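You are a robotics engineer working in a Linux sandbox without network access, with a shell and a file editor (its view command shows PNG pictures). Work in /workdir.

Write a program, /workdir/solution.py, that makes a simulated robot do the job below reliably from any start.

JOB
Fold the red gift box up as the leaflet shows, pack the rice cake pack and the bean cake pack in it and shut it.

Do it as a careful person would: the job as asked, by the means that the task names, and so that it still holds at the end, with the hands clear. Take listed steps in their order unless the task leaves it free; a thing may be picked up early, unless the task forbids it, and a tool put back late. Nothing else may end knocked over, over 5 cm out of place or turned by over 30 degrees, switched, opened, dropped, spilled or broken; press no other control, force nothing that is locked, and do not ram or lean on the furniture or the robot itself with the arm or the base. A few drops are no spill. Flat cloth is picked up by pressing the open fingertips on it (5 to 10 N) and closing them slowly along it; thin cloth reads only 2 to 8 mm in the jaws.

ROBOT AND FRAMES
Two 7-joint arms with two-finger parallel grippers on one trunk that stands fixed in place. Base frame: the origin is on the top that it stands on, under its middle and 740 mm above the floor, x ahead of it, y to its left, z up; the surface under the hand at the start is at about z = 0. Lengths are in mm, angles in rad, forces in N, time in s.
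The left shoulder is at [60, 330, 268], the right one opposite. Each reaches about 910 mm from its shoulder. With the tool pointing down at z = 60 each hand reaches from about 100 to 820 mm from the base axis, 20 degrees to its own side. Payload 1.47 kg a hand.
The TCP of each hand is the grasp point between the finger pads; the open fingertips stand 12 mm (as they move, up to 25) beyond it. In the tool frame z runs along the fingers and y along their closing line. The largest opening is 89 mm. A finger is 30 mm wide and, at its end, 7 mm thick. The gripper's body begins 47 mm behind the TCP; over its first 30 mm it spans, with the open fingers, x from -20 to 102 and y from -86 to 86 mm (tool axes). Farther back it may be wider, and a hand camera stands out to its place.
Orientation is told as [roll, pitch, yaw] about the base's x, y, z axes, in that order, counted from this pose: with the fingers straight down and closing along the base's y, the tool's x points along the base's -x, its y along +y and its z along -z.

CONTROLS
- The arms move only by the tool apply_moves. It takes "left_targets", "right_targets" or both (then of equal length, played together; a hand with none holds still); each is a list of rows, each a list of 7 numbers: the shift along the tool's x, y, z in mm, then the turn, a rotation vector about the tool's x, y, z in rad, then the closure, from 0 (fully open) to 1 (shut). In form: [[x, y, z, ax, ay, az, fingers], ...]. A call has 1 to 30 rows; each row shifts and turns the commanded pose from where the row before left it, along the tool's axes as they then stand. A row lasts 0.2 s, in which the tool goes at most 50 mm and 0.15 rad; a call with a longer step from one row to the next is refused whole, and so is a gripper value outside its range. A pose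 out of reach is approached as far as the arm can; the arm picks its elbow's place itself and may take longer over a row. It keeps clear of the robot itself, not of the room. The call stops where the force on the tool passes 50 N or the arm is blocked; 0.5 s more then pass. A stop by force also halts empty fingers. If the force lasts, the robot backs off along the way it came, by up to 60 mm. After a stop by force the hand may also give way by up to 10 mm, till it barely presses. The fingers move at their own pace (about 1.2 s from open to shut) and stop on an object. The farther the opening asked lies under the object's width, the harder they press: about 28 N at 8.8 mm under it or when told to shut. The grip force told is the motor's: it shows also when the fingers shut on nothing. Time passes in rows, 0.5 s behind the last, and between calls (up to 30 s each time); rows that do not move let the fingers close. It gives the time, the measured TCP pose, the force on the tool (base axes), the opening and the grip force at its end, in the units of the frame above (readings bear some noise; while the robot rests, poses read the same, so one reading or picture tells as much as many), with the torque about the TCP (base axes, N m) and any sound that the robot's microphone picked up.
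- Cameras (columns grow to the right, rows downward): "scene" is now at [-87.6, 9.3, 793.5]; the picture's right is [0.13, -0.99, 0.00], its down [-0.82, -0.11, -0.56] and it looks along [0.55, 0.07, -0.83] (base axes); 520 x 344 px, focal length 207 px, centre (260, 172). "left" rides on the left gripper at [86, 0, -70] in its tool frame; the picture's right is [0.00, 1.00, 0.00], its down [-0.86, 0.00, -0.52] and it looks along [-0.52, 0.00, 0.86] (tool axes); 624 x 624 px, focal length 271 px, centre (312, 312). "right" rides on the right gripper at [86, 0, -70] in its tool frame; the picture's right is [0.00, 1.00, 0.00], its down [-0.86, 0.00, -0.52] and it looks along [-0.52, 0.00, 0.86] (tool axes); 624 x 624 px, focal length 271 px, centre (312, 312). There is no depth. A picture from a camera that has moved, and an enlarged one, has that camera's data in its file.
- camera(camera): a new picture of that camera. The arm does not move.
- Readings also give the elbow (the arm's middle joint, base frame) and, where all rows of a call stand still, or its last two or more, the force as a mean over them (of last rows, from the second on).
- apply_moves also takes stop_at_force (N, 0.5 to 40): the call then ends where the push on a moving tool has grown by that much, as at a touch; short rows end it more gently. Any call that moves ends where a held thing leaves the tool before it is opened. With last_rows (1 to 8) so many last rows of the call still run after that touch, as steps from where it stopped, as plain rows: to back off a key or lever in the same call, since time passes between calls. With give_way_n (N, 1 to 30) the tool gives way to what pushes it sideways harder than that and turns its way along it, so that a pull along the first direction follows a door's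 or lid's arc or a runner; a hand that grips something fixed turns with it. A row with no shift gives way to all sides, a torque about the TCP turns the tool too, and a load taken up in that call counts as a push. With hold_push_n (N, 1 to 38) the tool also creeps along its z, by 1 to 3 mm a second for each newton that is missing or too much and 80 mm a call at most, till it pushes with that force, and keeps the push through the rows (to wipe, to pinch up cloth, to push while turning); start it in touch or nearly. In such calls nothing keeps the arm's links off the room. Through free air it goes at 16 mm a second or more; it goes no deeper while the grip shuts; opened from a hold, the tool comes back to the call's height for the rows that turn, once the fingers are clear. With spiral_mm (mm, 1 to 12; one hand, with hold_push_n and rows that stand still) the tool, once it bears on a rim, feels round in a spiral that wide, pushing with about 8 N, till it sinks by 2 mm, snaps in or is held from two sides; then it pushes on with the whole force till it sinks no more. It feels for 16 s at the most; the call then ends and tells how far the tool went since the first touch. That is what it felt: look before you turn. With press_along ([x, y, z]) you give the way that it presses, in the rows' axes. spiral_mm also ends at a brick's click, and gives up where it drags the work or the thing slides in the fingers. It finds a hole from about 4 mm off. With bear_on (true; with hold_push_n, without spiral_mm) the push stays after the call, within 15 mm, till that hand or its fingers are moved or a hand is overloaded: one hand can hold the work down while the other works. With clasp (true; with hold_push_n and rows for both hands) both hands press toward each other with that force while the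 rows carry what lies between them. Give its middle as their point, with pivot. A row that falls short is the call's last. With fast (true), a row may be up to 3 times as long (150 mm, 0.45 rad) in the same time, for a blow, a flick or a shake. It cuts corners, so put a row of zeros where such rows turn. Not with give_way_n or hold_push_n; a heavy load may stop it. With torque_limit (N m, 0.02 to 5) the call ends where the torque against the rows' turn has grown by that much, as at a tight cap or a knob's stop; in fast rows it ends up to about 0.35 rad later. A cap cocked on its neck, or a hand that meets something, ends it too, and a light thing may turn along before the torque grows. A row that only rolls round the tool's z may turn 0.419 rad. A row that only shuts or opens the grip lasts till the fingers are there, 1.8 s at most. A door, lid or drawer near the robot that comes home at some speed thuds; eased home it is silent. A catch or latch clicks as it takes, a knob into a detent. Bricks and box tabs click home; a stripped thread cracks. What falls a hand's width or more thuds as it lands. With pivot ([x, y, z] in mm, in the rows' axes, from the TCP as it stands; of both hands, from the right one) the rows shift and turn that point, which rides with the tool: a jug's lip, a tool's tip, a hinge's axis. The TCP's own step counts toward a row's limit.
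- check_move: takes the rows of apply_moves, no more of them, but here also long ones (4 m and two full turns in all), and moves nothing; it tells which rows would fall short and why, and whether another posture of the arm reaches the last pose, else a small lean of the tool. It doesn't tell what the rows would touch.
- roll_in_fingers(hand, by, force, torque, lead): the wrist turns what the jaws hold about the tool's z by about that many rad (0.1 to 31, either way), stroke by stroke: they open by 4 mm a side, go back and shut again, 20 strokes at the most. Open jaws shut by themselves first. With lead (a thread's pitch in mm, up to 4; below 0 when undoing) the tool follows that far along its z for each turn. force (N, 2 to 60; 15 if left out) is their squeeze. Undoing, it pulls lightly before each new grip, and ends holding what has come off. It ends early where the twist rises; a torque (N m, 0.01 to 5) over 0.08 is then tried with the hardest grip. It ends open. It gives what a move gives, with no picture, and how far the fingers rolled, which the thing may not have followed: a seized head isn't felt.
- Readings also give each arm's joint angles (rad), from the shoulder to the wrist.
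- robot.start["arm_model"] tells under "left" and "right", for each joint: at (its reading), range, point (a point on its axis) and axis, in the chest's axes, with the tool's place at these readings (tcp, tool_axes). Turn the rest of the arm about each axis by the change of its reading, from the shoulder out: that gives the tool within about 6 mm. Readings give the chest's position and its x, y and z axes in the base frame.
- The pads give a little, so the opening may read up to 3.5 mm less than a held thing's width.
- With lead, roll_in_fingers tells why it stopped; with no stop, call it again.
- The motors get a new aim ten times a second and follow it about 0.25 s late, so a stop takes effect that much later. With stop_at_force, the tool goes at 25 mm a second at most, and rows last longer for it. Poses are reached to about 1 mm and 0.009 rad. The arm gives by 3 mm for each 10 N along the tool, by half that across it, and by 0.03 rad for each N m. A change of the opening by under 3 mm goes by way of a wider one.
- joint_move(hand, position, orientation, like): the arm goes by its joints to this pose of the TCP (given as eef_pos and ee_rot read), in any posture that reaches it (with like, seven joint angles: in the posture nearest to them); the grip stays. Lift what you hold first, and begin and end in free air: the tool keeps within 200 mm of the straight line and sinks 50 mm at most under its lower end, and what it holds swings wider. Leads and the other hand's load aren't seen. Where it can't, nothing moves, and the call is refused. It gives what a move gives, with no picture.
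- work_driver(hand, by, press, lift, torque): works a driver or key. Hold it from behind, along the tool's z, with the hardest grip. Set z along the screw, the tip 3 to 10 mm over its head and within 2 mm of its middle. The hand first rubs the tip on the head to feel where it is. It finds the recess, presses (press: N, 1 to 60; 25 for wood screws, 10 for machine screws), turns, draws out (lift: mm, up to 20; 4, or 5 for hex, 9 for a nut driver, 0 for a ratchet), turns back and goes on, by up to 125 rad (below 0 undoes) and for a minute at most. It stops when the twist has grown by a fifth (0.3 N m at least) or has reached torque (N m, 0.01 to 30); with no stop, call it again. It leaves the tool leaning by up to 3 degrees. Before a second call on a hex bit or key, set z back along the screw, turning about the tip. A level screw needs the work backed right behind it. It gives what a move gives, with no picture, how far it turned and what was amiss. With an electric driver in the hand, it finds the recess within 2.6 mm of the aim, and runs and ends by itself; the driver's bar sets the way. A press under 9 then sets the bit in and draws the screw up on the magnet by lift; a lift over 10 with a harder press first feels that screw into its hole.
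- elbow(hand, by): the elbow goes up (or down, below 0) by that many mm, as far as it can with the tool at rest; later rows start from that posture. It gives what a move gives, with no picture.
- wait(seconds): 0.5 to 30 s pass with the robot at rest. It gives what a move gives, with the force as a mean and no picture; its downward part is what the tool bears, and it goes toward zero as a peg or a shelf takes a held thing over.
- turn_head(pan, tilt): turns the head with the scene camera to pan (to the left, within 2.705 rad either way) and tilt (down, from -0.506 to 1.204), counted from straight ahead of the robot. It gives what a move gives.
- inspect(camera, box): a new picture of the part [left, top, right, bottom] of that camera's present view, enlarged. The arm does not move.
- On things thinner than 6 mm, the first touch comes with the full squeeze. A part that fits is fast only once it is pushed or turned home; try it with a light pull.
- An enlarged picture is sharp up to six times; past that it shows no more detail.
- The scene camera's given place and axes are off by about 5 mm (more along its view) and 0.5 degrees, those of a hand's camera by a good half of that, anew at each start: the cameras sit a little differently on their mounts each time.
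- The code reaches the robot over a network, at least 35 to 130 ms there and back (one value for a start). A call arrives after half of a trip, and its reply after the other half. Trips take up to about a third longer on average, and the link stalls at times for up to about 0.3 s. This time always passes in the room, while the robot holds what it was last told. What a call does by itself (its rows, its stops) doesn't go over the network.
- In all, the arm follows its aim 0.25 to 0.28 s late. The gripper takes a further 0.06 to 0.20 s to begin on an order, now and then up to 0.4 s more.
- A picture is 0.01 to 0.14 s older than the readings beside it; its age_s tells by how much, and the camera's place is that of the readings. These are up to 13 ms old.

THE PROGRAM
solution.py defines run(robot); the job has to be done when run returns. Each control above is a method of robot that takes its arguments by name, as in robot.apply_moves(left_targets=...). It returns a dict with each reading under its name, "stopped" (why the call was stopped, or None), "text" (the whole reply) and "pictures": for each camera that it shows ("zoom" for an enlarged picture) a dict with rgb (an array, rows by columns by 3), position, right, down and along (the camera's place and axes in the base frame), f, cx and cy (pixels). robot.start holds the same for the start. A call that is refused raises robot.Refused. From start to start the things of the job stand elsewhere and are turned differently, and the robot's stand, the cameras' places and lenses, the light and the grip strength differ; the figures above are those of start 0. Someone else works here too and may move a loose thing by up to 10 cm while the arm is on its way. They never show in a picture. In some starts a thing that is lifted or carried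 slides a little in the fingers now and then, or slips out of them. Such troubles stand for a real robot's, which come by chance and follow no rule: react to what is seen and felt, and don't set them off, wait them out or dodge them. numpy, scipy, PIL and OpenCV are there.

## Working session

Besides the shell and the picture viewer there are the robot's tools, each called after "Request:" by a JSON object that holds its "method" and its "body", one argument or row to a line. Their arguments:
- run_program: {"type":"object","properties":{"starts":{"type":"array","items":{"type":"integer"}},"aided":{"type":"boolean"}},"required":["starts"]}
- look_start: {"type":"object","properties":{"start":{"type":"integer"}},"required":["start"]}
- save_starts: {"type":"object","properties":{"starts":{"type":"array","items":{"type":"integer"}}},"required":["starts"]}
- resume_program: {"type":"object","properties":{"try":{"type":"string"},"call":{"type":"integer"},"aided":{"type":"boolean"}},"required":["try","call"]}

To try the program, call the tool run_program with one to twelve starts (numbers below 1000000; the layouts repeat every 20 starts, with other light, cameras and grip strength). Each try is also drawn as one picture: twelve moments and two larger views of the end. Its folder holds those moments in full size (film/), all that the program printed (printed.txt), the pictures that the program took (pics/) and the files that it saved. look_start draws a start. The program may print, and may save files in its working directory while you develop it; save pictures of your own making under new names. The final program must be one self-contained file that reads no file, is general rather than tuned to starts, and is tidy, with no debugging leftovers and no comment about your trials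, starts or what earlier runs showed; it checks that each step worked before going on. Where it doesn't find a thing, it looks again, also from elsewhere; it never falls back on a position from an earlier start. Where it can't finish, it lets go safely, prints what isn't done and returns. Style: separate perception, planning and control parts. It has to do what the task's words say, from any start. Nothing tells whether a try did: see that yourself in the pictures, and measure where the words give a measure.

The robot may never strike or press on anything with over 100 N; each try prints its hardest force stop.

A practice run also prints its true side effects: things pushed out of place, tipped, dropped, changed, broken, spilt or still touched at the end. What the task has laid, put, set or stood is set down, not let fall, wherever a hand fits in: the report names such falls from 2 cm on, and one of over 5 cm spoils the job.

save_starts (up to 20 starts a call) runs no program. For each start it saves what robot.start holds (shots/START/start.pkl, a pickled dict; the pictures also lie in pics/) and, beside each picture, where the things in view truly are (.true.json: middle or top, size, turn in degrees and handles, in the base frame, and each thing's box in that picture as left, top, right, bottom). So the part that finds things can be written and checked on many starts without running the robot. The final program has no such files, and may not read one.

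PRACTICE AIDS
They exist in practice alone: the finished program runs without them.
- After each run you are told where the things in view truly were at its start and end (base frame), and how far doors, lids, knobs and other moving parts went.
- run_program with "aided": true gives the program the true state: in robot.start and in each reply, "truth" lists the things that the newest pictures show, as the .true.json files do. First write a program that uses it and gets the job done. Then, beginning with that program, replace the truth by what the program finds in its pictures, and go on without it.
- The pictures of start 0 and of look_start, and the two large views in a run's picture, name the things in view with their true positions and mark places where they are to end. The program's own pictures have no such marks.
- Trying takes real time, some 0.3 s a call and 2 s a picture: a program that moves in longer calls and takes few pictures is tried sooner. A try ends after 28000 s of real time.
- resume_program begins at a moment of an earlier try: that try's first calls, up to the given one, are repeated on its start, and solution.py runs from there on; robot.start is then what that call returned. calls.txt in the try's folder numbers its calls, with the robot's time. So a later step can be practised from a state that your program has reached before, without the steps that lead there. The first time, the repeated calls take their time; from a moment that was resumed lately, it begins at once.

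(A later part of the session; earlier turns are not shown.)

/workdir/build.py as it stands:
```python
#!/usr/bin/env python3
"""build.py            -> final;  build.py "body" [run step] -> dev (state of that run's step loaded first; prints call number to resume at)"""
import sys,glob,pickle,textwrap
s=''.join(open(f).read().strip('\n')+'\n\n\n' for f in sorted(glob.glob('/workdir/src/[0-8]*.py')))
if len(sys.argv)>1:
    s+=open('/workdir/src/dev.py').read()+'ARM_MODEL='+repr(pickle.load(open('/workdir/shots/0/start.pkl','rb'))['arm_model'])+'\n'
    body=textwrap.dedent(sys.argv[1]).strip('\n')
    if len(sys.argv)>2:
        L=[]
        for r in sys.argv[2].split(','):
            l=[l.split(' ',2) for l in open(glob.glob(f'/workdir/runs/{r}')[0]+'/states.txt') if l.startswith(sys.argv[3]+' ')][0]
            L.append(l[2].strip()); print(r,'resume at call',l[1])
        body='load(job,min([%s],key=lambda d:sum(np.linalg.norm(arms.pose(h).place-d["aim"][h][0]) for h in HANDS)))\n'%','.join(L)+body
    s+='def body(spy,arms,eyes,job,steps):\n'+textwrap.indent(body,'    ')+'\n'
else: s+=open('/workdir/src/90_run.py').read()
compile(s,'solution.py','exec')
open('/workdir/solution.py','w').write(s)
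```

```bash
cd /workdir && ls src && wc -l src/* && diff -r old/src_063 src | head -150
```

```text
10_geometry.py
20_box.py
22_things.py
30_pictures.py
32_seebox.py
34_seeroom.py
36_eyes.py
40_arm.py
45_reach.py
47_grasp.py
50_folds.py
55_place.py
60_control.py
70_job.py
90_run.py
dev.py
  130 src/10_geometry.py
   71 src/20_box.py
   26 src/22_things.py
   83 src/30_pictures.py
  177 src/32_seebox.py
   86 src/34_seeroom.py
   93 src/36_eyes.py
  113 src/40_arm.py
   49 src/45_reach.py
   87 src/47_grasp.py
  193 src/50_folds.py
   82 src/55_place.py
  148 src/60_control.py
  514 src/70_job.py
   13 src/90_run.py
   97 src/dev.py
 1962 total
diff -r old/src_063/55_place.py src/55_place.py
5a6,7
> # A finger that comes down beside the card must find the table there, or it catches on the table's edge.
> ON_TABLE = 33.0
44c46
<             cost += 10 * lack(room.from_board(fingers), 25) + 5 * lack(from_edge(fingers), 20)
---
>             cost += 10 * lack(room.from_board(fingers), 25) + 5 * lack(from_edge(fingers), ON_TABLE)
68a71
> FOR_BLANK = Needs(list(PANELS), [(0, 160)], [(0, -50)], lambda box: ON_FLOOR.pose(box, "right"))
diff -r old/src_063/70_job.py src/70_job.py
251c251
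<         self.make_room(FOR_RIGHT_SIDE)
---
>         self.make_room(FOR_BLANK)
295,296c295,296
<         for hand in HANDS:
<             self.make_room(FOR_RIGHT_SIDE)
---
>         for hand, needs in (("left", FOR_BLANK), ("right", FOR_RIGHT_SIDE)):
>             self.make_room(needs)
```

```bash
cd /workdir && cat src/55_place.py src/70_job.py src/90_run.py
```

```text
# ======================================================================================
# Planning: a place to work
# ======================================================================================

NEAREST, FARTHEST = 220.0, {"left": 590.0, "right": 650.0, "floor": 475.0}
# A finger that comes down beside the card must find the table there, or it catches on the table's edge.
ON_TABLE = 33.0
MAST = vec(0, 0)
POSTS, POST_RADIUS = [MAST, SHOULDERS["left"][:2], SHOULDERS["right"][:2]], 62.0


class Needs:
    """The room that a step needs.

    panels: those that lie on the table. left, right: where each hand goes down.
    outermost: gives the right hand's pose in which its arm comes lowest over the leaflet.
    aside: how far the left shoulder must lie to the left of the box, so that the arms do not cross.
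    """

    def __init__(self, panels, left, right, outermost, aside=-np.inf):
        corners = np.float32(np.concatenate([PANELS[name].outline for name in panels]))
        self.card = cv2.approxPolyDP(cv2.convexHull(corners), 2, True)[:, 0]
        self.hands, self.outermost, self.aside = {"left": left, "right": right}, outermost(Frame(0, 0, 0)), aside

    def unmet(self, room, centres, yaws):
        """How much is lacking, for a box at each of these places."""
        def placed(points):
            (u, v), c, s = np.asarray(points, float).T, cos(yaws)[:, None], sin(yaws)[:, None]
            return centres[:, None] + np.stack([c * u - s * v, s * u + c * v], axis=-1)

        def lack(distances, wanted):
            return np.maximum(wanted - distances.min(axis=1), 0) ** 2

        def from_edge(points):
            return (room.edge.origin[:2] - points) @ room.edge.axes[:2, 1]

        rim, outward = (placed(part[:, :2]) for part in border(self.card, 30))
        card = np.concatenate([placed(self.card), rim], axis=1)
        cost = lack(from_edge(card), -10) + 10 * (lack(room.from_board(card), 20) + lack(room.from_leaflet(card), 15))
        for post in POSTS:
            from_post = np.sum((post - rim) * (outward - centres[:, None]), axis=-1).max(axis=1, keepdims=True)
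            cost += 5 * lack(from_post, POST_RADIUS + 3)
        for hand, points in self.hands.items():
            fingers = placed(points)
            reach = np.linalg.norm(fingers - SHOULDERS[hand][:2], axis=-1)
            cost += 10 * lack(room.from_board(fingers), 25) + 5 * lack(from_edge(fingers), ON_TABLE)
            cost += lack(room.from_leaflet(fingers), 50) + 0.3 * lack(np.linalg.norm(fingers - MAST, axis=-1), 210)
            cost += 0.3 * lack(reach, NEAREST) + lack(-reach, -FARTHEST[hand])
        leftward = placed([(0, 1)]) - centres[:, None]
        cost += lack(np.sum((SHOULDERS["left"][:2] - centres[:, None]) * leftward, axis=-1), self.aside)
        ends = self.outermost.place, self.outermost.tip()
        place, tip = (np.c_[placed([end[:2]])[:, 0], np.full(len(yaws), end[2])] for end in ends)
        return cost + 3 * lack(over_ridge("right", place, unit(tip - place), room)[:, None], WELL_OVER_RIDGE)

    def are_met(self, room, box, slack):
        return self.unmet(room, box.origin[None, :2], vec(box.yaw))[0] < slack

    def best_place(self, room):
        """Between the leaflet and the table's edge, short of the board, and handy for both arms."""
        leaflet = room.leaflet
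        along, across, yaw = (grid.ravel() for grid in np.meshgrid(
            np.arange(130, 600, 6.0), np.arange(205, 336, 6.0), np.arange(-24, 25, 3.0)))
        centres = leaflet.world(np.c_[leaflet.local(np.zeros(3))[0] + along, across, 0 * along])[:, :2]
        awkward = 0.03 * (across - 290) ** 2 + 0.5 * yaw ** 2 + 0.002 * (along - 420) ** 2
        awkward += np.maximum(np.linalg.norm(centres - SHOULDERS["left"][:2], axis=1) - FARTHEST["floor"], 0) ** 2
        best = np.argmin(awkward + self.unmet(room, centres, leaflet.yaw + yaw))
        return Frame(*centres[best], leaflet.yaw + yaw[best])


LID_PART = ["floor", "lid", "flap", "left wing", "right wing"]
FOR_BLANK = Needs(list(PANELS), [(0, 160)], [(0, -50)], lambda box: ON_FLOOR.pose(box, "right"))
FOR_LEFT_SIDE = Needs(["floor"], [(0, 147)], [(0, -50)], lambda box: ON_FLOOR.pose(box, "right"))
FOR_RIGHT_SIDE = Needs([name for name in PANELS if "left" not in name] + ["left wing"], [(0, 130)],
                       [(0, -147), (115, -130), (-115, -130)], lambda box: ear_ways(box, "right", 1, 19)[0][3])
FOR_LEFT_EARS = Needs(LID_PART + ["inner wall"], [(115, 130), (-75, 110)], [(0, -50)],
                      lambda box: ON_FLOOR.pose(box, "right"))
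FOR_FRONT_WALL = Needs(LID_PART + ["inner wall"], [(200, -30), (200, 10), (0, 110)], [(-30, -120), (56, -68)],
                       lambda box: on_wall_top(box, 64))
FOR_WINGS = Needs(LID_PART, [(-203, 134), (-203, 60)], [(-203, -134), (-296, -20), (-203, -40)],
                  lambda box: ON_LID.pose(box, "right"))
FOR_LID = Needs(["floor", "lid"], [(-260, -32), (90, 50)], [(45, -32), (-240, -32)],
                lambda box: straddling_lid(box, *LID_GUIDES[-1]), aside=130)
# ======================================================================================
# The job: moves that the steps share
# ======================================================================================

CLEAR, OVER_LEAFLET = 130.0, LEAFLET_TOP[2] + 45
SWING = {"left": 35.0, "right": 0.0}
PARKED = {"left": (330, 420), "right": (300, -290)}
TRIES = 4


class Bench:
    """Both hands at the box, and what is known of it."""

    def __init__(self, arms, eyes):
        self.arms, self.eyes = arms, eyes
        self.box = self.place = self.room = self.holding = None
        self.folds = dict(FLAT)

    # ---- looking and checking

    def look(self, *changed, keep_place=False):
        seen = self.eyes.find_box(self.box, self.folds, changed)
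        if not seen:
            raise Unfinished("the box is not seen")
        self.box, self.folds = self.box if keep_place else seen[0], seen[1]

    def look_again(self, *changed):
        """Looks for the box, if need be farther round with the hands out of the way, and from above."""
        for make_way, reach in [(lambda: None, NEARBY), (self.park, FARTHER), (lambda: self.stand_by("left"), FARTHER)]:
            make_way()
            seen = self.eyes.find_box(self.box, self.folds, changed, reach)
            if seen:
                self.box, self.folds = seen
                return
        raise Unfinished("the box is not found again")

    def repeat(self, act, worked, *changed):
        """Does act(attempt) and looks at the changed panels, until it has worked."""
        trouble = "the step does not have its effect"
        for attempt in range(TRIES):
            try:
                act(attempt)
            except Unfinished as failure:
                trouble = failure
                self.back_off()
            self.look_again(*changed)
            if worked():
                return
        raise Unfinished(trouble)

    def until(self, act, worked, *changed):
        """The same, with the box brought back to its place before each attempt if it has left it."""
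        def act_in_place(attempt):
            self.keep_in_place()
            act(attempt)
        self.repeat(act_in_place, worked, *changed)

    # ---- through free air

    def back_off(self):
        """Sets down what is carried, lets go and lifts both hands, the one that holds the box down last."""
        arms = self.arms
        for hand in sorted(HANDS, key=self.holds):
            with contextlib.suppress(Unfinished):
                if arms.carrying == hand:
                    arms.carrying = None
                    if arms.grips(hand):
                        arms.lower(hand, arms.aim[hand].tip()[2])
                if arms.grips(hand) or 2 < arms.pose(hand).opening < 25:
                    arms.grip(hand, np.clip(arms.pose(hand).opening + 12, 30, WIDE))
                self.rise(hand, self.headroom(), stride=12)

    def headroom(self):
        """The height at which the fingertips clear the box."""
        return max(CLEAR, 35 + Shape(Frame(0, 0, 0), self.folds).points[:, 2].max())

    def rise(self, hand, height=CLEAR, **pace):
        aim = self.arms.aim[hand]
        if self.holds(hand):
            self.holding = None
        if aim.tip()[2] < height - 1:
            eased = Pose(self.arms.pose(hand).place, aim.axes, aim.opening)
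            way = [eased] + [within_reach(hand, eased.moved(by * UP)) for by in steps(0, height - aim.tip()[2], 40)]
            try:
                self.arms.move(hand, *way, **pace)
            except OutOfReach:
                self.arms.swing_to(hand, way[-1], SWING[hand])

    def hover(self, hand, pose, height=CLEAR, swing=None):
        """Goes through free air to above `pose`."""
        arms, swing = self.arms, SWING[hand] if swing is None else swing
        gate = self.room and leaflet_gate(self.room, arms.aim[hand], pose, OVER_LEAFLET)
        self.rise(hand, min(height, 200) if gate else height)
        if gate:
            arms.swing_to(hand, gate, SWING[hand])
        arms.swing_to(hand, within_reach(hand, pose.moved(max(0.0, height - pose.tip()[2]) * UP)), swing)
        if abs(arms.aim[hand].opening - pose.opening) > 1:
            arms.grip(hand, pose.opening)

    def approach(self, hand, plan, height=CLEAR, swing=None):
        """Hovers over the pose that `plan` gives for the box, and sees that the box is still there."""
        for _ in range(TRIES):
            pose = plan(self.box)
            self.hover(hand, pose, height, swing)
            self.look()
            off = np.linalg.norm(plan(self.box).place - pose.place)
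            if off < 8:
                return plan(self.box)
            if off > 25:
                break
        raise Unfinished("the box has been moved")

    def wait_at(self, hand, pose, height):
        if np.linalg.norm(pose.place - self.arms.aim[hand].place) > 20:
            self.hover(hand, pose, height)

    def stand_by(self, hand):
        """Waits beside the box, where the hand's camera sees it."""
        self.wait_at(hand, hand_pose(self.box, (40, SIGN[hand] * 150, 200), 0), 200)

    def park(self, hands=HANDS):
        """Waits out of the scene camera's view of the table."""
        for hand in hands:
            pose = hand_pose(Frame(*PARKED[hand], 0), OVER_LEAFLET * UP, 0)
            self.wait_at(hand, pose, 200 if self.room else OVER_LEAFLET)

    # ---- at the box

    def holds(self, hand):
        return bool(self.holding) and self.holding[0] == hand

    def hold(self, hand, how):
        """Holds the box down, until that hand is moved again."""
        if self.holding == (hand, how):
            return
        self.stand_by(OTHER[hand])
        swing = how.swing if hand == "left" else 15
        pose = self.approach(hand, lambda box: how.pose(box, hand), self.headroom(), swing)
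        self.arms.move(hand, pose.moved(10 * UP))
        self.arms.move(hand, pose.moved(-3 * UP), stride=4)
        self.arms.press(hand, self.box.axes @ how.push, slack=3.5)
        self.arms.bear(hand, self.box.axes @ how.push)
        self.holding = hand, how

    def take_side(self, hand, **how):
        pose = self.approach(hand, lambda box: gripping_side(box, hand, **how).opened(60), self.headroom())
        self.arms.move(hand, pose)
        self.arms.grip(hand, 0)
        if not self.arms.grips(hand):
            raise Unfinished("the box's side is not in the fingers")

    def let_go(self, hand):
        self.arms.grip(hand, 50)
        self.rise(hand, self.headroom())

    def stroke(self, hand, strokes):
        for poses, pace in strokes:
            self.arms.move(hand, *poses, **pace)

    def prise_up(self, hand, panel, camera, opening, angle):
        """Lifts a flat panel by the friction of a pad on its edge. The touch also tells where the box lies."""
        arms, out = self.arms, self.box.axes @ panel.out
        above, beside, touching = (at_edge(self.box, panel, camera, opening, gap, z)
                                   for gap, z in [(7, 10), (7, -0.5), (0, -0.5)])
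        arms.move(hand, above)
        arms.move(hand, beside, touching, stride=4)
        arms.press(hand, -9.5 * out - 1.5 * UP, slack=6)
        self.box = self.box.shifted(*(arms.pose(hand).tip(out) - touching.tip(out)) @ out * panel.out[:2])
        arc = [panel.length * ((cos(by) - 1) * out + sin(by) * UP) for by in [2, *steps(0, angle, 5)]]
        arms.move(hand, *map(arms.aim[hand].moved, arc))
        arms.move(hand, arms.aim[hand].moved(29 * out), stride=12)

    # ---- sliding the box

    def drag(self, hand, poses, force):
        """Presses the fingertips on a thing at the first of these poses and draws it along the others."""
        self.arms.move(hand, poses[0].moved(6 * UP))
        self.arms.press(hand, -force * UP)
        deeper = self.arms.aim[hand].place - poses[0].place
        self.arms.move(hand, *[pose.moved(deeper) for pose in poses[1:]], stride=10, twist=0.08)
        self.rise(hand, 60)

    def drag_blank(self, _):
        start = self.box
        self.park(["right"])
        self.approach("left", lambda box: dragging_blank(box, start), 80)
        self.drag("left", [dragging_blank(box, start) for box in [self.box] + self.box.way_to(self.place)], 8)

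    def slide_tray(self, _):
        tilt = self.folds["floor"]
        self.stand_by("right")
        self.take_side("left", tilt=tilt)
        self.arms.move("left", *[gripping_side(box, "left", tilt=tilt) for box in self.box.way_to(self.place)])
        self.let_go("left")
        self.box = self.place

    def keep_in_place(self, distance=30, angle=10):
        """Slides the box to its place by the left side. While that is flat, it only needs the room to fold it."""
        def can_begin():
            return FOR_LEFT_SIDE.are_met(self.room, self.box, 200) or self.box.is_near(self.place, 20, 7)
        if self.folds["left side"] < 60:
            if not self.holding and not can_begin():
                self.repeat(self.drag_blank, can_begin)
        elif not self.box.is_near(self.place, distance, angle):
            self.repeat(self.slide_tray, lambda: self.box.is_near(self.place, 12, 4))

    def make_room(self, needs):
        """Chooses the place for the next step, and brings the box there."""
        self.place = needs.best_place(self.room)
        if needs.are_met(self.room, self.box, 30):
            self.keep_in_place(20, 6)
        else:
            self.keep_in_place(8, 3)


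# ======================================================================================
# The job: its steps
# ======================================================================================

ROUND_PACK, ON_PACK = PACK[1] + 11, PACK[1] - 8
CARRIED_AT = 80.0


class Job(Bench):
    """The leaflet's steps, with the packing before the last."""

    def __init__(self, arms, eyes):
        super().__init__(arms, eyes)
        self.packed = []

    def steps(self):
        return [
            ("finding the things", self.survey),
            ("folding the sides up", self.fold_sides),
            ("folding the ears in", self.fold_ears),
            ("rolling the front wall over", self.fold_front_wall),
            ("folding the back wall up", self.fold_back_wall),
            ("folding the wings and the flap in", self.fold_wings),
            ("packing the cakes", self.pack_cakes),
            ("shutting the lid", self.shut_lid),
        ]

    # ---- finding the things

    def survey(self):
        self.park()
        self.box = blank = self.eyes.find_blank()
        self.room = self.eyes.find_room(blank)
        self.calibrate("left", [(70, 0, 75, 150), (-30, 0, 60, 110), (20, 10, -100, 150)])
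        self.room = self.eyes.find_room(blank)
        self.make_room(FOR_BLANK)
        self.stand_by("left")
        self.calibrate("right", [(40, -50, 0, 150), (0, -70, 90, 130), (0, -50, -75, 130)])

    def calibrate(self, hand, views):
        """Looks at the flat box from several sides, which shows how the cameras sit on their mounts."""
        for _ in range(TRIES):
            pictures = [self.eyes.close_up(Shape(self.box, FLAT).points, 20)]
            for u, v, camera, height in views:
                self.hover(hand, hand_pose(self.box, (u, v, height), camera), 100)
                pictures.append(self.eyes.take(hand))
            if self.eyes.calibrate(pictures, self.box):
                self.look_again()
                return
            self.stand_by(hand)
            self.look_again()
        raise Unfinished("the cameras do not agree on the box")

    # ---- folding

    def crease(self, hand, name, hold, camera, most, seconds, least):
        """Bends a panel to `most` for some seconds, so that it stays at `least` or more."""
        arms, panel = self.arms, PANELS[name]

        def bend(attempt):
            def pushing(angle):
                return pushing_panel(self.box, panel, bearing_off_stop, angle)
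            self.hold(OTHER[hand], hold)
            bearing_off_stop = off_wrist_stop(hand, self.box, panel.outside(0, panel.length), camera)
            self.approach(hand, lambda _: pushing(20), self.headroom())
            far = most + 3 * attempt if self.folds[name] > least - 15 else most
            if self.folds[name] < 20:
                self.prise_up(hand, panel, bearing_off_stop, 55, 50)
            away = self.box.axes @ panel.out
            arms.move(hand, pushing(21).moved(8 * away), stride=12)
            arms.move(hand, *map(pushing, steps(11, far, 10)))
            arms.wait(seconds)
            clear = pushing(min(120, far - 30)).moved(0.4 * far * away + 16 * UP)
            arms.move(hand, *map(pushing, steps(far, far - 30, 15)), clear, stride=15)
            self.rise(hand, 100)
            self.folds[name] = least + 7
        self.until(bend, lambda: self.folds[name] >= least, name)

    def fold_sides(self):
        for hand, needs in (("left", FOR_BLANK), ("right", FOR_RIGHT_SIDE)):
            self.make_room(needs)
            self.crease(hand, hand + " side", ON_FLOOR, camera=0, most=140, seconds=4, least=70)

    def fold_ear(self, hand, end, gap):
        name = f"{hand} {'front' if end > 0 else 'back'} ear"

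        def sweep_in(attempt):
            tight = gap - 2 * attempt if self.folds[name] > 70 else gap
            self.hold(OTHER[hand], ON_FLOOR)
            self.approach(hand, lambda box: ear_ways(box, hand, end, tight)[0][0], 85)
            (start, *sweep), (*back, up) = ear_ways(self.box, hand, end, tight)
            self.arms.move(hand, start)
            self.arms.move(hand, *sweep, stride=9)
            self.arms.wait(2)
            self.arms.move(hand, *back, stride=12)
            self.arms.move(hand, up)
            self.folds[name] = 89
        self.until(sweep_in, lambda: self.folds[name] >= 80, name)

    def fold_ears(self):
        for hand, needs, gap in (("right", FOR_RIGHT_SIDE, 19), ("left", FOR_LEFT_EARS, 16)):
            self.make_room(needs)
            for end in (1, -1):
                self.fold_ear(hand, end, gap)

    def raise_front_wall(self):
        """The right side is held leaning out: its ear then props the wall top, which keeps the tabs off the floor."""
        arms = self.arms
        self.stand_by("left")
        self.take_side("right", u=-30, camera=180, splay=4)
        arms.move("right", arms.aim["right"].moved(-5 * UP))
        self.approach("left", lambda box: at_edge(box, inner_wall(), 90, WIDE, 7, 0), self.headroom(), swing=0)
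        if self.folds["front wall"] < 10:
            self.prise_up("left", inner_wall(), 90, WIDE, 55)
        arms.grip("left", 0)
        is_rolled = self.folds["inner wall"] > 50
        self.stroke("left", raising_strokes(self.box, is_rolled))
        self.folds.update({"front wall": 90, "wall top": 33, "inner wall": max(44, self.folds["inner wall"])})
        self.look("front wall", keep_place=True)
        if self.folds["front wall"] < 70:
            if not is_rolled:
                self.folds.update({"wall top": 12, "inner wall": 0})
            raise Unfinished("the front wall has not come up")

    def lock_front_wall(self):
        """Presses on the wall top until the tabs click in.

        The left hand keeps them over their slots, but its pinch must be loose enough to let them slide.
        """
        arms = self.arms
        self.let_go("right")
        arms.grip("left", 0)
        arms.move("right", on_wall_top(self.box, 110), on_wall_top(self.box, 76))
        arms.move("right", on_wall_top(self.box, 64), stride=4)
        for opening, force in ((8, 25), (8, 31), (11, 31), (5, 31), (9.5, 35)):
            if not arms.clicked:
                arms.grip("left", opening)
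                arms.press("right", self.box.axes @ vec(-1, 0, -force))
        arms.grip("left", 30)
        arms.press("right", self.box.axes @ vec(-2, 0, -34))
        arms.wait(2)
        for hand in HANDS:
            self.rise(hand)

    def fold_front_wall(self):
        def roll(_):
            self.raise_front_wall()
            self.folds.update({"wall top": 40, "inner wall": 70})
            self.stroke("left", rolling_strokes(self.box))
            self.lock_front_wall()
            if self.arms.clicked:
                self.folds.update({"wall top": 87, "inner wall": 93, "left side": 89, "right side": 89})
        self.make_room(FOR_FRONT_WALL)
        self.arms.clicked = False
        self.until(roll, lambda: self.arms.clicked and self.folds["front wall"] > 84, "front wall")

    def fold_back_wall(self):
        """Creases the back wall by tipping the tray over it, which leaves the lid flat for the next step."""
        arms = self.arms

        def tip(_):
            self.hold("right", ON_LID)
            arms.move("left", self.approach("left", lambda box: tipping_tray(box, 0, 10), self.headroom(), swing=0))
            for first in (-6, 26, 58):
                arms.move("left", *[tipping_tray(self.box, angle) for angle in steps(first, first + 32, 6)])
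            arms.wait(2)
            back = [tipping_tray(self.box, angle) for angle in steps(90, 45, 9)]
            arms.move("left", *back, tipping_tray(self.box, 45, 20))
            self.stand_by("left")
            self.folds["floor"] = 40
        self.make_room(FOR_WINGS)
        self.until(tip, lambda: self.folds["floor"] > 28, "floor")

    def fold_wings(self):
        """Folds the wings and the flap, then lays the tray down again, which lifts the lid."""
        def lay_tray(_):
            self.stand_by("right")
            tilt = self.folds["floor"]
            self.approach("left", lambda box: laying_tray(box, tilt + 20), 190)
            for first, last in ((tilt + 26, 0.7 * tilt), (0.7 * tilt, 0)):
                self.arms.move("left", *[laying_tray(self.box, angle) for angle in steps(first, last, 6)])
            self.rise("left")
            self.folds.update({"floor": 0, "back wall": self.folds["back wall"] + tilt - 3})
        self.crease("left", "left wing", ON_LID, camera=0, most=163, seconds=4, least=88)
        self.crease("right", "flap", ON_LID, camera=-90, most=100, seconds=0.5, least=40)
        self.crease("right", "right wing", ON_LID, camera=0, most=163, seconds=4, least=88)
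        self.until(lay_tray, lambda: self.folds["floor"] < 5, "floor", "back wall")
        self.folds["floor"] = 0.0
        self.make_room(FOR_LID)

    # ---- packing

    def bottom(self, pack):
        """The height of what a pack at this place lies on."""
        if np.all(np.abs(self.box.local(pack.origin)[:2]) < (50, 70)):
            return CARD + PACK[2] * len(self.packed)
        return BOARD_TOP if self.room.from_board(pack.origin) < 0 else 0.0

    def locate(self, name):
        """Looks for a pack on the board, on the way from there and at the box: from afar, then from above."""
        self.park()
        self.room.board = self.eyes.find_board(self.room.board) or self.room.board
        places = [self.room.board, *self.room.board.way_to(self.box, 2)]
        for hand, place in itertools.product((None, "left"), places):
            if hand:
                self.hover(hand, looking_at(hand, place), 190, swing=0)
            pack = self.eyes.find_pack(name, place, 170, self.bottom, hand)
            if pack:
                return pack
        raise Unfinished(f"the {name} cake pack is not found")

    def close_in(self, hand, name, pack, plan):
        """Goes to just above the pose that `plan` gives for a pack, and sees that it is still there."""
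        self.rise(hand, 190)
        self.hover(hand, plan(pack), 90, swing=0)
        self.arms.move(hand, plan(pack).moved(45 * UP))
        seen = self.eyes.find_pack(name, pack, 40, self.bottom, hand)
        seen = seen and Frame(*seen.origin[:2], pack.yaw + wrap(seen.yaw - pack.yaw, 180))
        if not seen or not seen.is_near(pack, 25, 12):
            raise Unfinished(f"the {name} cake pack has left its place")
        return seen

    def tow(self, name, pack):
        """Draws and turns a pack that lies too far away to be grasped."""
        others = [self.locate(other) for other in CAKES if other not in (name, *self.packed)]
        tow = plan_tow(pack, self.bottom(pack), self.room, others)
        if not tow:
            raise Unfinished(f"the {name} cake pack is out of reach")
        hand, pack, goal, plan = tow
        pack = self.close_in(hand, name, pack, plan)
        self.drag(hand, [plan(place) for place in [pack] + pack.way_to(goal)], 5)

    def pick_up(self, name):
        """Lifts a pack, and gives the grasp that holds it."""
        arms, pack = self.arms, self.locate(name)
        for _ in range(2):
            if not plan_grasp(pack, self.bottom(pack), self.room):
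                self.tow(name, pack)
                pack = self.locate(name)
        bottom = self.bottom(pack)
        grasp = plan_grasp(pack, bottom, self.room)
        if not grasp:
            raise Unfinished(f"the {name} cake pack is out of reach")
        hand = grasp.hand
        pack = self.close_in(hand, name, facing_away(hand, pack), lambda place: grasp.pose(place, bottom, ROUND_PACK))
        arms.move(hand, grasp.pose(pack, bottom + 35, ROUND_PACK), grasp.pose(pack, bottom, ROUND_PACK), stride=15)
        arms.grip(hand, ON_PACK)
        if not arms.grips(hand):
            raise Unfinished(f"the {name} cake pack is not in the fingers")
        arms.carrying = hand
        self.rise(hand, CARRIED_AT + 5, stride=15)
        return grasp

    def set_in(self, name, grasp):
        """Carries a pack to the box, sees how it lies in the fingers, and lowers it until it touches."""
        arms, hand = self.arms, grasp.hand
        self.approach(hand, lambda box: grasp.pose(grasp.place_in(box), CARRIED_AT, ON_PACK), CARRIED_AT)
        place = grasp.place_in(self.box)
        held = self.eyes.find_pack(name, place, 32, lambda _: CARRIED_AT, hand) or place
        arms.move(hand, grasp.pose(place.shifted(-place.local(held.origin)[0], 0), CARRIED_AT - 8, ON_PACK))
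        arms.lower(hand, CARRIED_AT - self.bottom(place))
        arms.carrying = None
        arms.grip(hand, ROUND_PACK)
        self.rise(hand)

    def lies_in_box(self, name):
        self.park(["right"])
        self.hover("left", hand_pose(self.box, (-9, 0, CLEAR), -90, ROUND_PACK))
        pack = self.eyes.find_pack(name, self.box, 48, self.bottom, "left")
        return pack and lets_lid_shut(self.box, pack)

    def pack_cakes(self):
        packs = {name: self.locate(name) for name in CAKES}
        for name in packing_order(packs, self.room):
            self.until(lambda _: self.set_in(name, self.pick_up(name)), lambda: self.lies_in_box(name))
            self.packed.append(name)

    # ---- shutting

    def shut_lid(self):
        def shut(_):
            self.hold("left", ON_RIM)
            self.look()
            strokes = lid_strokes(self.box, min(self.folds["back wall"], 60), min(self.folds["lid"], 50))
            if self.folds["lid"] > 70 and self.folds["flap"] > 75:
                strokes = seating_strokes(self.box)
            first = strokes[0][0][0]
            # The camera swings round where the left arm is out of its way.
            self.hover("right", Pose(self.arms.aim["right"].place, first.axes, first.opening))
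            self.hover("right", first, self.headroom())
            self.stroke("right", strokes)
            self.arms.wait(3)
            for hand in ("right", "left"):
                self.stand_by(hand)
            self.folds.update({"back wall": 89, "lid": 91, "flap": 88})

        def is_shut():
            return self.folds["back wall"] + self.folds["lid"] > 175 and self.folds["flap"] > 60
        self.until(shut, is_shut, "back wall", "lid", "flap")
def run(robot):
    job = Job(Arms(robot), Eyes(robot))
    names, actions = zip(*job.steps())
    for number, action in enumerate(actions):
        try:
            action()
        except Exception as failure:
            # Whatever has gone wrong, the hands must not stay on the work.
            with contextlib.suppress(robot.Refused):
                job.back_off()
            print(f"Stopped: {failure}. Not done: {', '.join(names[number:])}.")
            return
    print("The box is folded, packed and shut.")
```

```bash
cd /workdir && ./build.py && awk 'length>120' solution.py | head; wc -l solution.py; python3 -c "import ast;ast.parse(open('solution.py').read())"
```

```text
1871 solution.py
```

Request:
{"method": "run_program", "body": {
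  "starts": [159,179,146,166,154,145,140,142,143,144,147,149]
}}

```text
start 159: the program ran to its end; ended at 352 s after 307 calls; force stops 3, the hardest at 50 N; side effects: none; picture: runs/065_start159/film.png
truly, at the start (base frame, mm): red gift box middle [472.0, 247.0, 2.0], turned 92.0 degrees; rice cake pack middle [767.0, 24.0, 17.0], turned 154.0 degrees; red gift box inside top [470.0, 247.0, 3.0], turned 92.0 degrees; bean cake pack middle [722.0, -66.0, 17.0], turned 154.0 degrees; red gift box right back ear middle [378.0, 362.0, 2.0], turned to 0.0 degrees (shut 90.0, open 0.0); red gift box back wall middle [377.0, 245.0, 2.0], turned to -0.0 degrees (shut 90.0, open 0.0); red gift box right side middle [469.0, 365.0, 2.0], turned to -0.0 degrees (shut 90.0, open 0.0); red gift box right lid wing middle [282.0, 346.0, 2.0], turned to 0.0 degrees (shut 90.0, open 0.0); red gift box lid middle [288.0, 242.0, 2.0], turned to -0.0 degrees (shut 90.0, open 0.0); red gift box right front ear middle [559.0, 367.0, 2.0], turned to -0.0 degrees (shut 90.0, open 0.0); red gift box front wall middle [567.0, 250.0, 2.0], turned to -0.0 degrees (shut 90.0, open 0.0); red gift box left back ear middle [385.0, 128.0, 2.0], turned to 0.0 degrees (shut 90.0, open 0.0); red gift box left side middle [475.0, 130.0, 2.0], turned to -0.0 degrees (shut 90.0, open 0.0); red gift box wall top middle [600.0, 251.0, 2.0], turned to 0.0 degrees (shut 90.0, open 0.0); red gift box left lid wing middle [288.0, 138.0, 2.0], turned to 0.0 degrees (shut 90.0, open 0.0); red gift box inner wall middle [634.0, 252.0, 2.0], turned to 0.0 degrees (shut 90.0, open 0.0)
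truly, at the end (base frame, mm): red gift box middle [396.0, 207.0, 2.0], turned 101.0 degrees; red gift box inside top [394.0, 206.0, 3.0], turned 101.0 degrees; red gift box right back ear middle [286.0, 301.0, 16.0], turned to -0.4 degrees (shut 90.0, open 0.0); red gift box left back ear middle [348.0, 131.0, 38.0], turned to 87.9 degrees (shut 90.0, open 0.0); red gift box left side middle [414.0, 115.0, 31.0], turned to 77.0 degrees (shut 90.0, open 0.0); red gift box left front ear middle [469.0, 155.0, 38.0], turned to 86.9 degrees (shut 90.0, open 0.0); red gift box right side middle [374.0, 318.0, 16.0], turned to 27.9 degrees (shut 90.0, open 0.0); red gift box right lid wing middle [192.0, 273.0, 2.0], turned to 0.1 degrees (shut 90.0, open 0.0); red gift box right front ear middle [437.0, 316.0, 42.0], turned to 89.1 degrees (shut 90.0, open 0.0); red gift box back wall middle [303.0, 189.0, 2.0], turned to 0.0 degrees (shut 90.0, open 0.0); red gift box front wall middle [489.0, 225.0, 2.0], turned to 0.1 degrees (shut 90.0, open 0.0); red gift box lid middle [215.0, 171.0, 2.0], turned to -0.0 degrees (shut 90.0, open 0.0); red gift box wall top middle [522.0, 231.0, 2.0], turned to -0.1 degrees (shut 90.0, open 0.0); red gift box inner wall middle [555.0, 238.0, 2.0], turned to -0.1 degrees (shut 90.0, open 0.0); leaflet middle [366.0, -73.0, 133.0], turned -173.0 degrees; red gift box left lid wing middle [232.0, 69.0, 2.0], turned to 0.2 degrees (shut 90.0, open 0.0)
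truly, parts that move: red gift box right back ear turns from 90 (shut) to 0 (open) degrees: 0 at the start, -4.3 to 0.2 on the way, -0.4 at the end; red gift box back wall turns from 90 (shut) to 0 (open) degrees: -0 at the start, -0 to 0.3 on the way, 0 at the end; red gift box right side turns from 90 (shut) to 0 (open) degrees: -0 at the start, -0 to 136.9 on the way, 27.9 at the end; red gift box right lid wing turns from 90 (shut) to 0 (open) degrees: 0 at the start, 0 to 0.1 on the way, 0.1 at the end; red gift box lid turns from 90 (shut) to 0 (open) degrees: -0 at the start, -0.4 to -0 on the way, -0 at the end; red gift box right front ear turns from 90 (shut) to 0 (open) degrees: -0 at the start, -4.3 to 159.6 on the way, 89.1 at the end; red gift box front wall turns from 90 (shut) to 0 (open) degrees: -0 at the start, -0 to 0.2 on the way, 0.1 at the end; red gift box left back ear turns from 90 (shut) to 0 (open) degrees: 0 at the start, -3.1 to 157 on the way, 87.9 at the end
Stopped: a move was cut short: stopped in row 2 (left hand): the force on the tool passed its limit at 50 N (the readings are from after the stop); the commanded pose is now the measured one. Not done: folding the ears in, rolling the front wall over, folding the back wall up, folding the wings and the flap in, packing the cakes, shutting the lid.

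start 179: the program ran to its end; ended at 746 s after 585 calls; force stops 0; side effects: none; picture: runs/065_start179/film.png
truly, at the start (base frame, mm): red gift box middle [472.0, 248.0, 2.0], turned 92.0 degrees; rice cake pack middle [766.0, 24.0, 17.0], turned 154.0 degrees; red gift box inside top [470.0, 248.0, 3.0], turned 92.0 degrees; bean cake pack middle [722.0, -65.0, 17.0], turned 154.0 degrees; leaflet middle [368.0, -69.0, 133.0], turned -172.0 degrees; red gift box left side middle [475.0, 130.0, 2.0], turned to -0.0 degrees (shut 90.0, open 0.0); red gift box left back ear middle [385.0, 128.0, 2.0], turned to 0.0 degrees (shut 90.0, open 0.0); red gift box back wall middle [377.0, 245.0, 2.0], turned to -0.0 degrees (shut 90.0, open 0.0); red gift box left front ear middle [565.0, 133.0, 2.0], turned to -0.0 degrees (shut 90.0, open 0.0); red gift box lid middle [288.0, 242.0, 2.0], turned to -0.0 degrees (shut 90.0, open 0.0); red gift box right back ear middle [378.0, 362.0, 2.0], turned to 0.0 degrees (shut 90.0, open 0.0); red gift box right side middle [468.0, 365.0, 2.0], turned to -0.0 degrees (shut 90.0, open 0.0); red gift box right lid wing middle [282.0, 346.0, 2.0], turned to 0.0 degrees (shut 90.0, open 0.0); red gift box left lid wing middle [288.0, 138.0, 2.0], turned to 0.0 degrees (shut 90.0, open 0.0); red gift box front wall middle [567.0, 250.0, 2.0], turned to -0.0 degrees (shut 90.0, open 0.0); bamboo board middle [744.0, -21.0, 6.0], turned 154.0 degrees
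truly, at the end (base frame, mm): red gift box middle [409.0, 197.0, 2.0], turned 98.0 degrees; red gift box left lid wing middle [416.0, 116.0, 40.0], turned to 92.8 degrees (shut 90.0, open 0.0); red gift box right lid wing middle [394.0, 276.0, 40.0], turned to 94.2 degrees (shut 90.0, open 0.0); red gift box left side middle [421.0, 111.0, 32.0], turned to 89.4 degrees (shut 90.0, open 0.0); red gift box right side middle [397.0, 283.0, 32.0], turned to 89.6 degrees (shut 90.0, open 0.0); leaflet middle [368.0, -69.0, 133.0], turned -172.0 degrees; red gift box left front ear middle [477.0, 149.0, 32.0], turned to 89.6 degrees (shut 90.0, open 0.0); red gift box wall top middle [470.0, 205.0, 63.0], turned to 88.1 degrees (shut 90.0, open 0.0); red gift box lid middle [402.0, 196.0, 62.0], turned to 92.8 degrees (shut 90.0, open 0.0); red gift box left back ear middle [356.0, 132.0, 32.0], turned to 89.5 degrees (shut 90.0, open 0.0); red gift box right back ear middle [341.0, 246.0, 32.0], turned to 89.5 degrees (shut 90.0, open 0.0); red gift box lid flap middle [461.0, 204.0, 35.0], turned to 87.1 degrees (shut 90.0, open 0.0); red gift box inner wall middle [466.0, 205.0, 33.0], turned to 91.3 degrees (shut 90.0, open 0.0); red gift box front wall middle [473.0, 206.0, 32.0], turned to 89.5 degrees (shut 90.0, open 0.0); red gift box back wall middle [344.0, 188.0, 32.0], turned to 88.0 degrees (shut 90.0, open 0.0); bamboo board middle [744.0, -21.0, 6.0], turned 154.0 degrees
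truly, parts that move: red gift box left side turns from 90 (shut) to 0 (open) degrees: -0 at the start, -0 to 137.2 on the way, 89.4 at the end; red gift box left back ear turns from 90 (shut) to 0 (open) degrees: 0 at the start, -4.8 to 158.8 on the way, 89.5 at the end; red gift box back wall turns from 90 (shut) to 0 (open) degrees: -0 at the start, -1 to 90.4 on the way, 88 at the end; red gift box left front ear turns from 90 (shut) to 0 (open) degrees: -0 at the start, -4.9 to 157 on the way, 89.6 at the end; red gift box lid turns from 90 (shut) to 0 (open) degrees: -0 at the start, -0.1 to 92.8 on the way, 92.8 at the end; red gift box right back ear turns from 90 (shut) to 0 (open) degrees: 0 at the start, -5.4 to 161.3 on the way, 89.5 at the end; red gift box right side turns from 90 (shut) to 0 (open) degrees: -0 at the start, -0 to 137.5 on the way, 89.6 at the end; red gift box right lid wing turns from 90 (shut) to 0 (open) degrees: 0 at the start, 0 to 164.5 on the way, 94.2 at the end
The box is folded, packed and shut.

start 146: the program ran to its end; ended at 711 s after 584 calls; force stops 0; side effects: none; picture: runs/065_start146/film.png
truly, at the start (base frame, mm): red gift box middle [426.0, 239.0, 2.0], turned 113.0 degrees; rice cake pack middle [820.0, 59.0, 17.0], turned 12.0 degrees; red gift box inside top [425.0, 239.0, 3.0], turned 113.0 degrees; bean cake pack middle [800.0, 157.0, 17.0], turned 12.0 degrees; leaflet middle [371.0, -128.0, 133.0], turned 172.0 degrees; red gift box left side middle [473.0, 132.0, 2.0], turned to -0.0 degrees (shut 90.0, open 0.0); red gift box left back ear middle [390.0, 96.0, 2.0], turned to 0.0 degrees (shut 90.0, open 0.0); red gift box right side middle [380.0, 347.0, 2.0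], turned to -0.0 degrees (shut 90.0, open 0.0); red gift box back wall middle [339.0, 202.0, 2.0], turned to -0.0 degrees (shut 90.0, open 0.0); red gift box right back ear middle [298.0, 311.0, 2.0], turned to 0.0 degrees (shut 90.0, open 0.0); red gift box left front ear middle [555.0, 167.0, 2.0], turned to -0.0 degrees (shut 90.0, open 0.0); red gift box right front ear middle [463.0, 382.0, 2.0], turned to -0.0 degrees (shut 90.0, open 0.0); red gift box front wall middle [514.0, 277.0, 2.0], turned to -0.0 degrees (shut 90.0, open 0.0); red gift box left lid wing middle [295.0, 70.0, 2.0], turned to 0.0 degrees (shut 90.0, open 0.0); red gift box lid middle [257.0, 167.0, 2.0], turned to -0.0 degrees (shut 90.0, open 0.0); red gift box right lid wing middle [213.0, 261.0, 2.0], turned to 0.0 degrees (shut 90.0, open 0.0)
truly, at the end (base frame, mm): red gift box middle [442.0, 154.0, 2.0], turned 87.0 degrees; red gift box left lid wing middle [433.0, 73.0, 38.0], turned to 93.0 degrees (shut 90.0, open 0.0); red gift box right lid wing middle [442.0, 234.0, 38.0], turned to 94.1 degrees (shut 90.0, open 0.0); red gift box left side middle [437.0, 67.0, 32.0], turned to 89.6 degrees (shut 90.0, open 0.0); red gift box right side middle [447.0, 240.0, 32.0], turned to 89.8 degrees (shut 90.0, open 0.0); leaflet middle [371.0, -128.0, 133.0], turned 172.0 degrees; red gift box left front ear middle [500.0, 93.0, 32.0], turned to 89.6 degrees (shut 90.0, open 0.0); red gift box wall top middle [503.0, 150.0, 63.0], turned to 87.5 degrees (shut 90.0, open 0.0); red gift box lid middle [435.0, 154.0, 60.0], turned to 94.0 degrees (shut 90.0, open 0.0); red gift box left back ear middle [378.0, 100.0, 32.0], turned to 89.5 degrees (shut 90.0, open 0.0); red gift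 box inner wall middle [499.0, 150.0, 33.0], turned to 91.9 degrees (shut 90.0, open 0.0); red gift box lid flap middle [495.0, 151.0, 32.0], turned to 85.8 degrees (shut 90.0, open 0.0); red gift box front wall middle [506.0, 150.0, 32.0], turned to 89.5 degrees (shut 90.0, open 0.0); red gift box back wall middle [377.0, 157.0, 32.0], turned to 88.0 degrees (shut 90.0, open 0.0); bamboo board middle [810.0, 108.0, 6.0], turned 12.0 degrees
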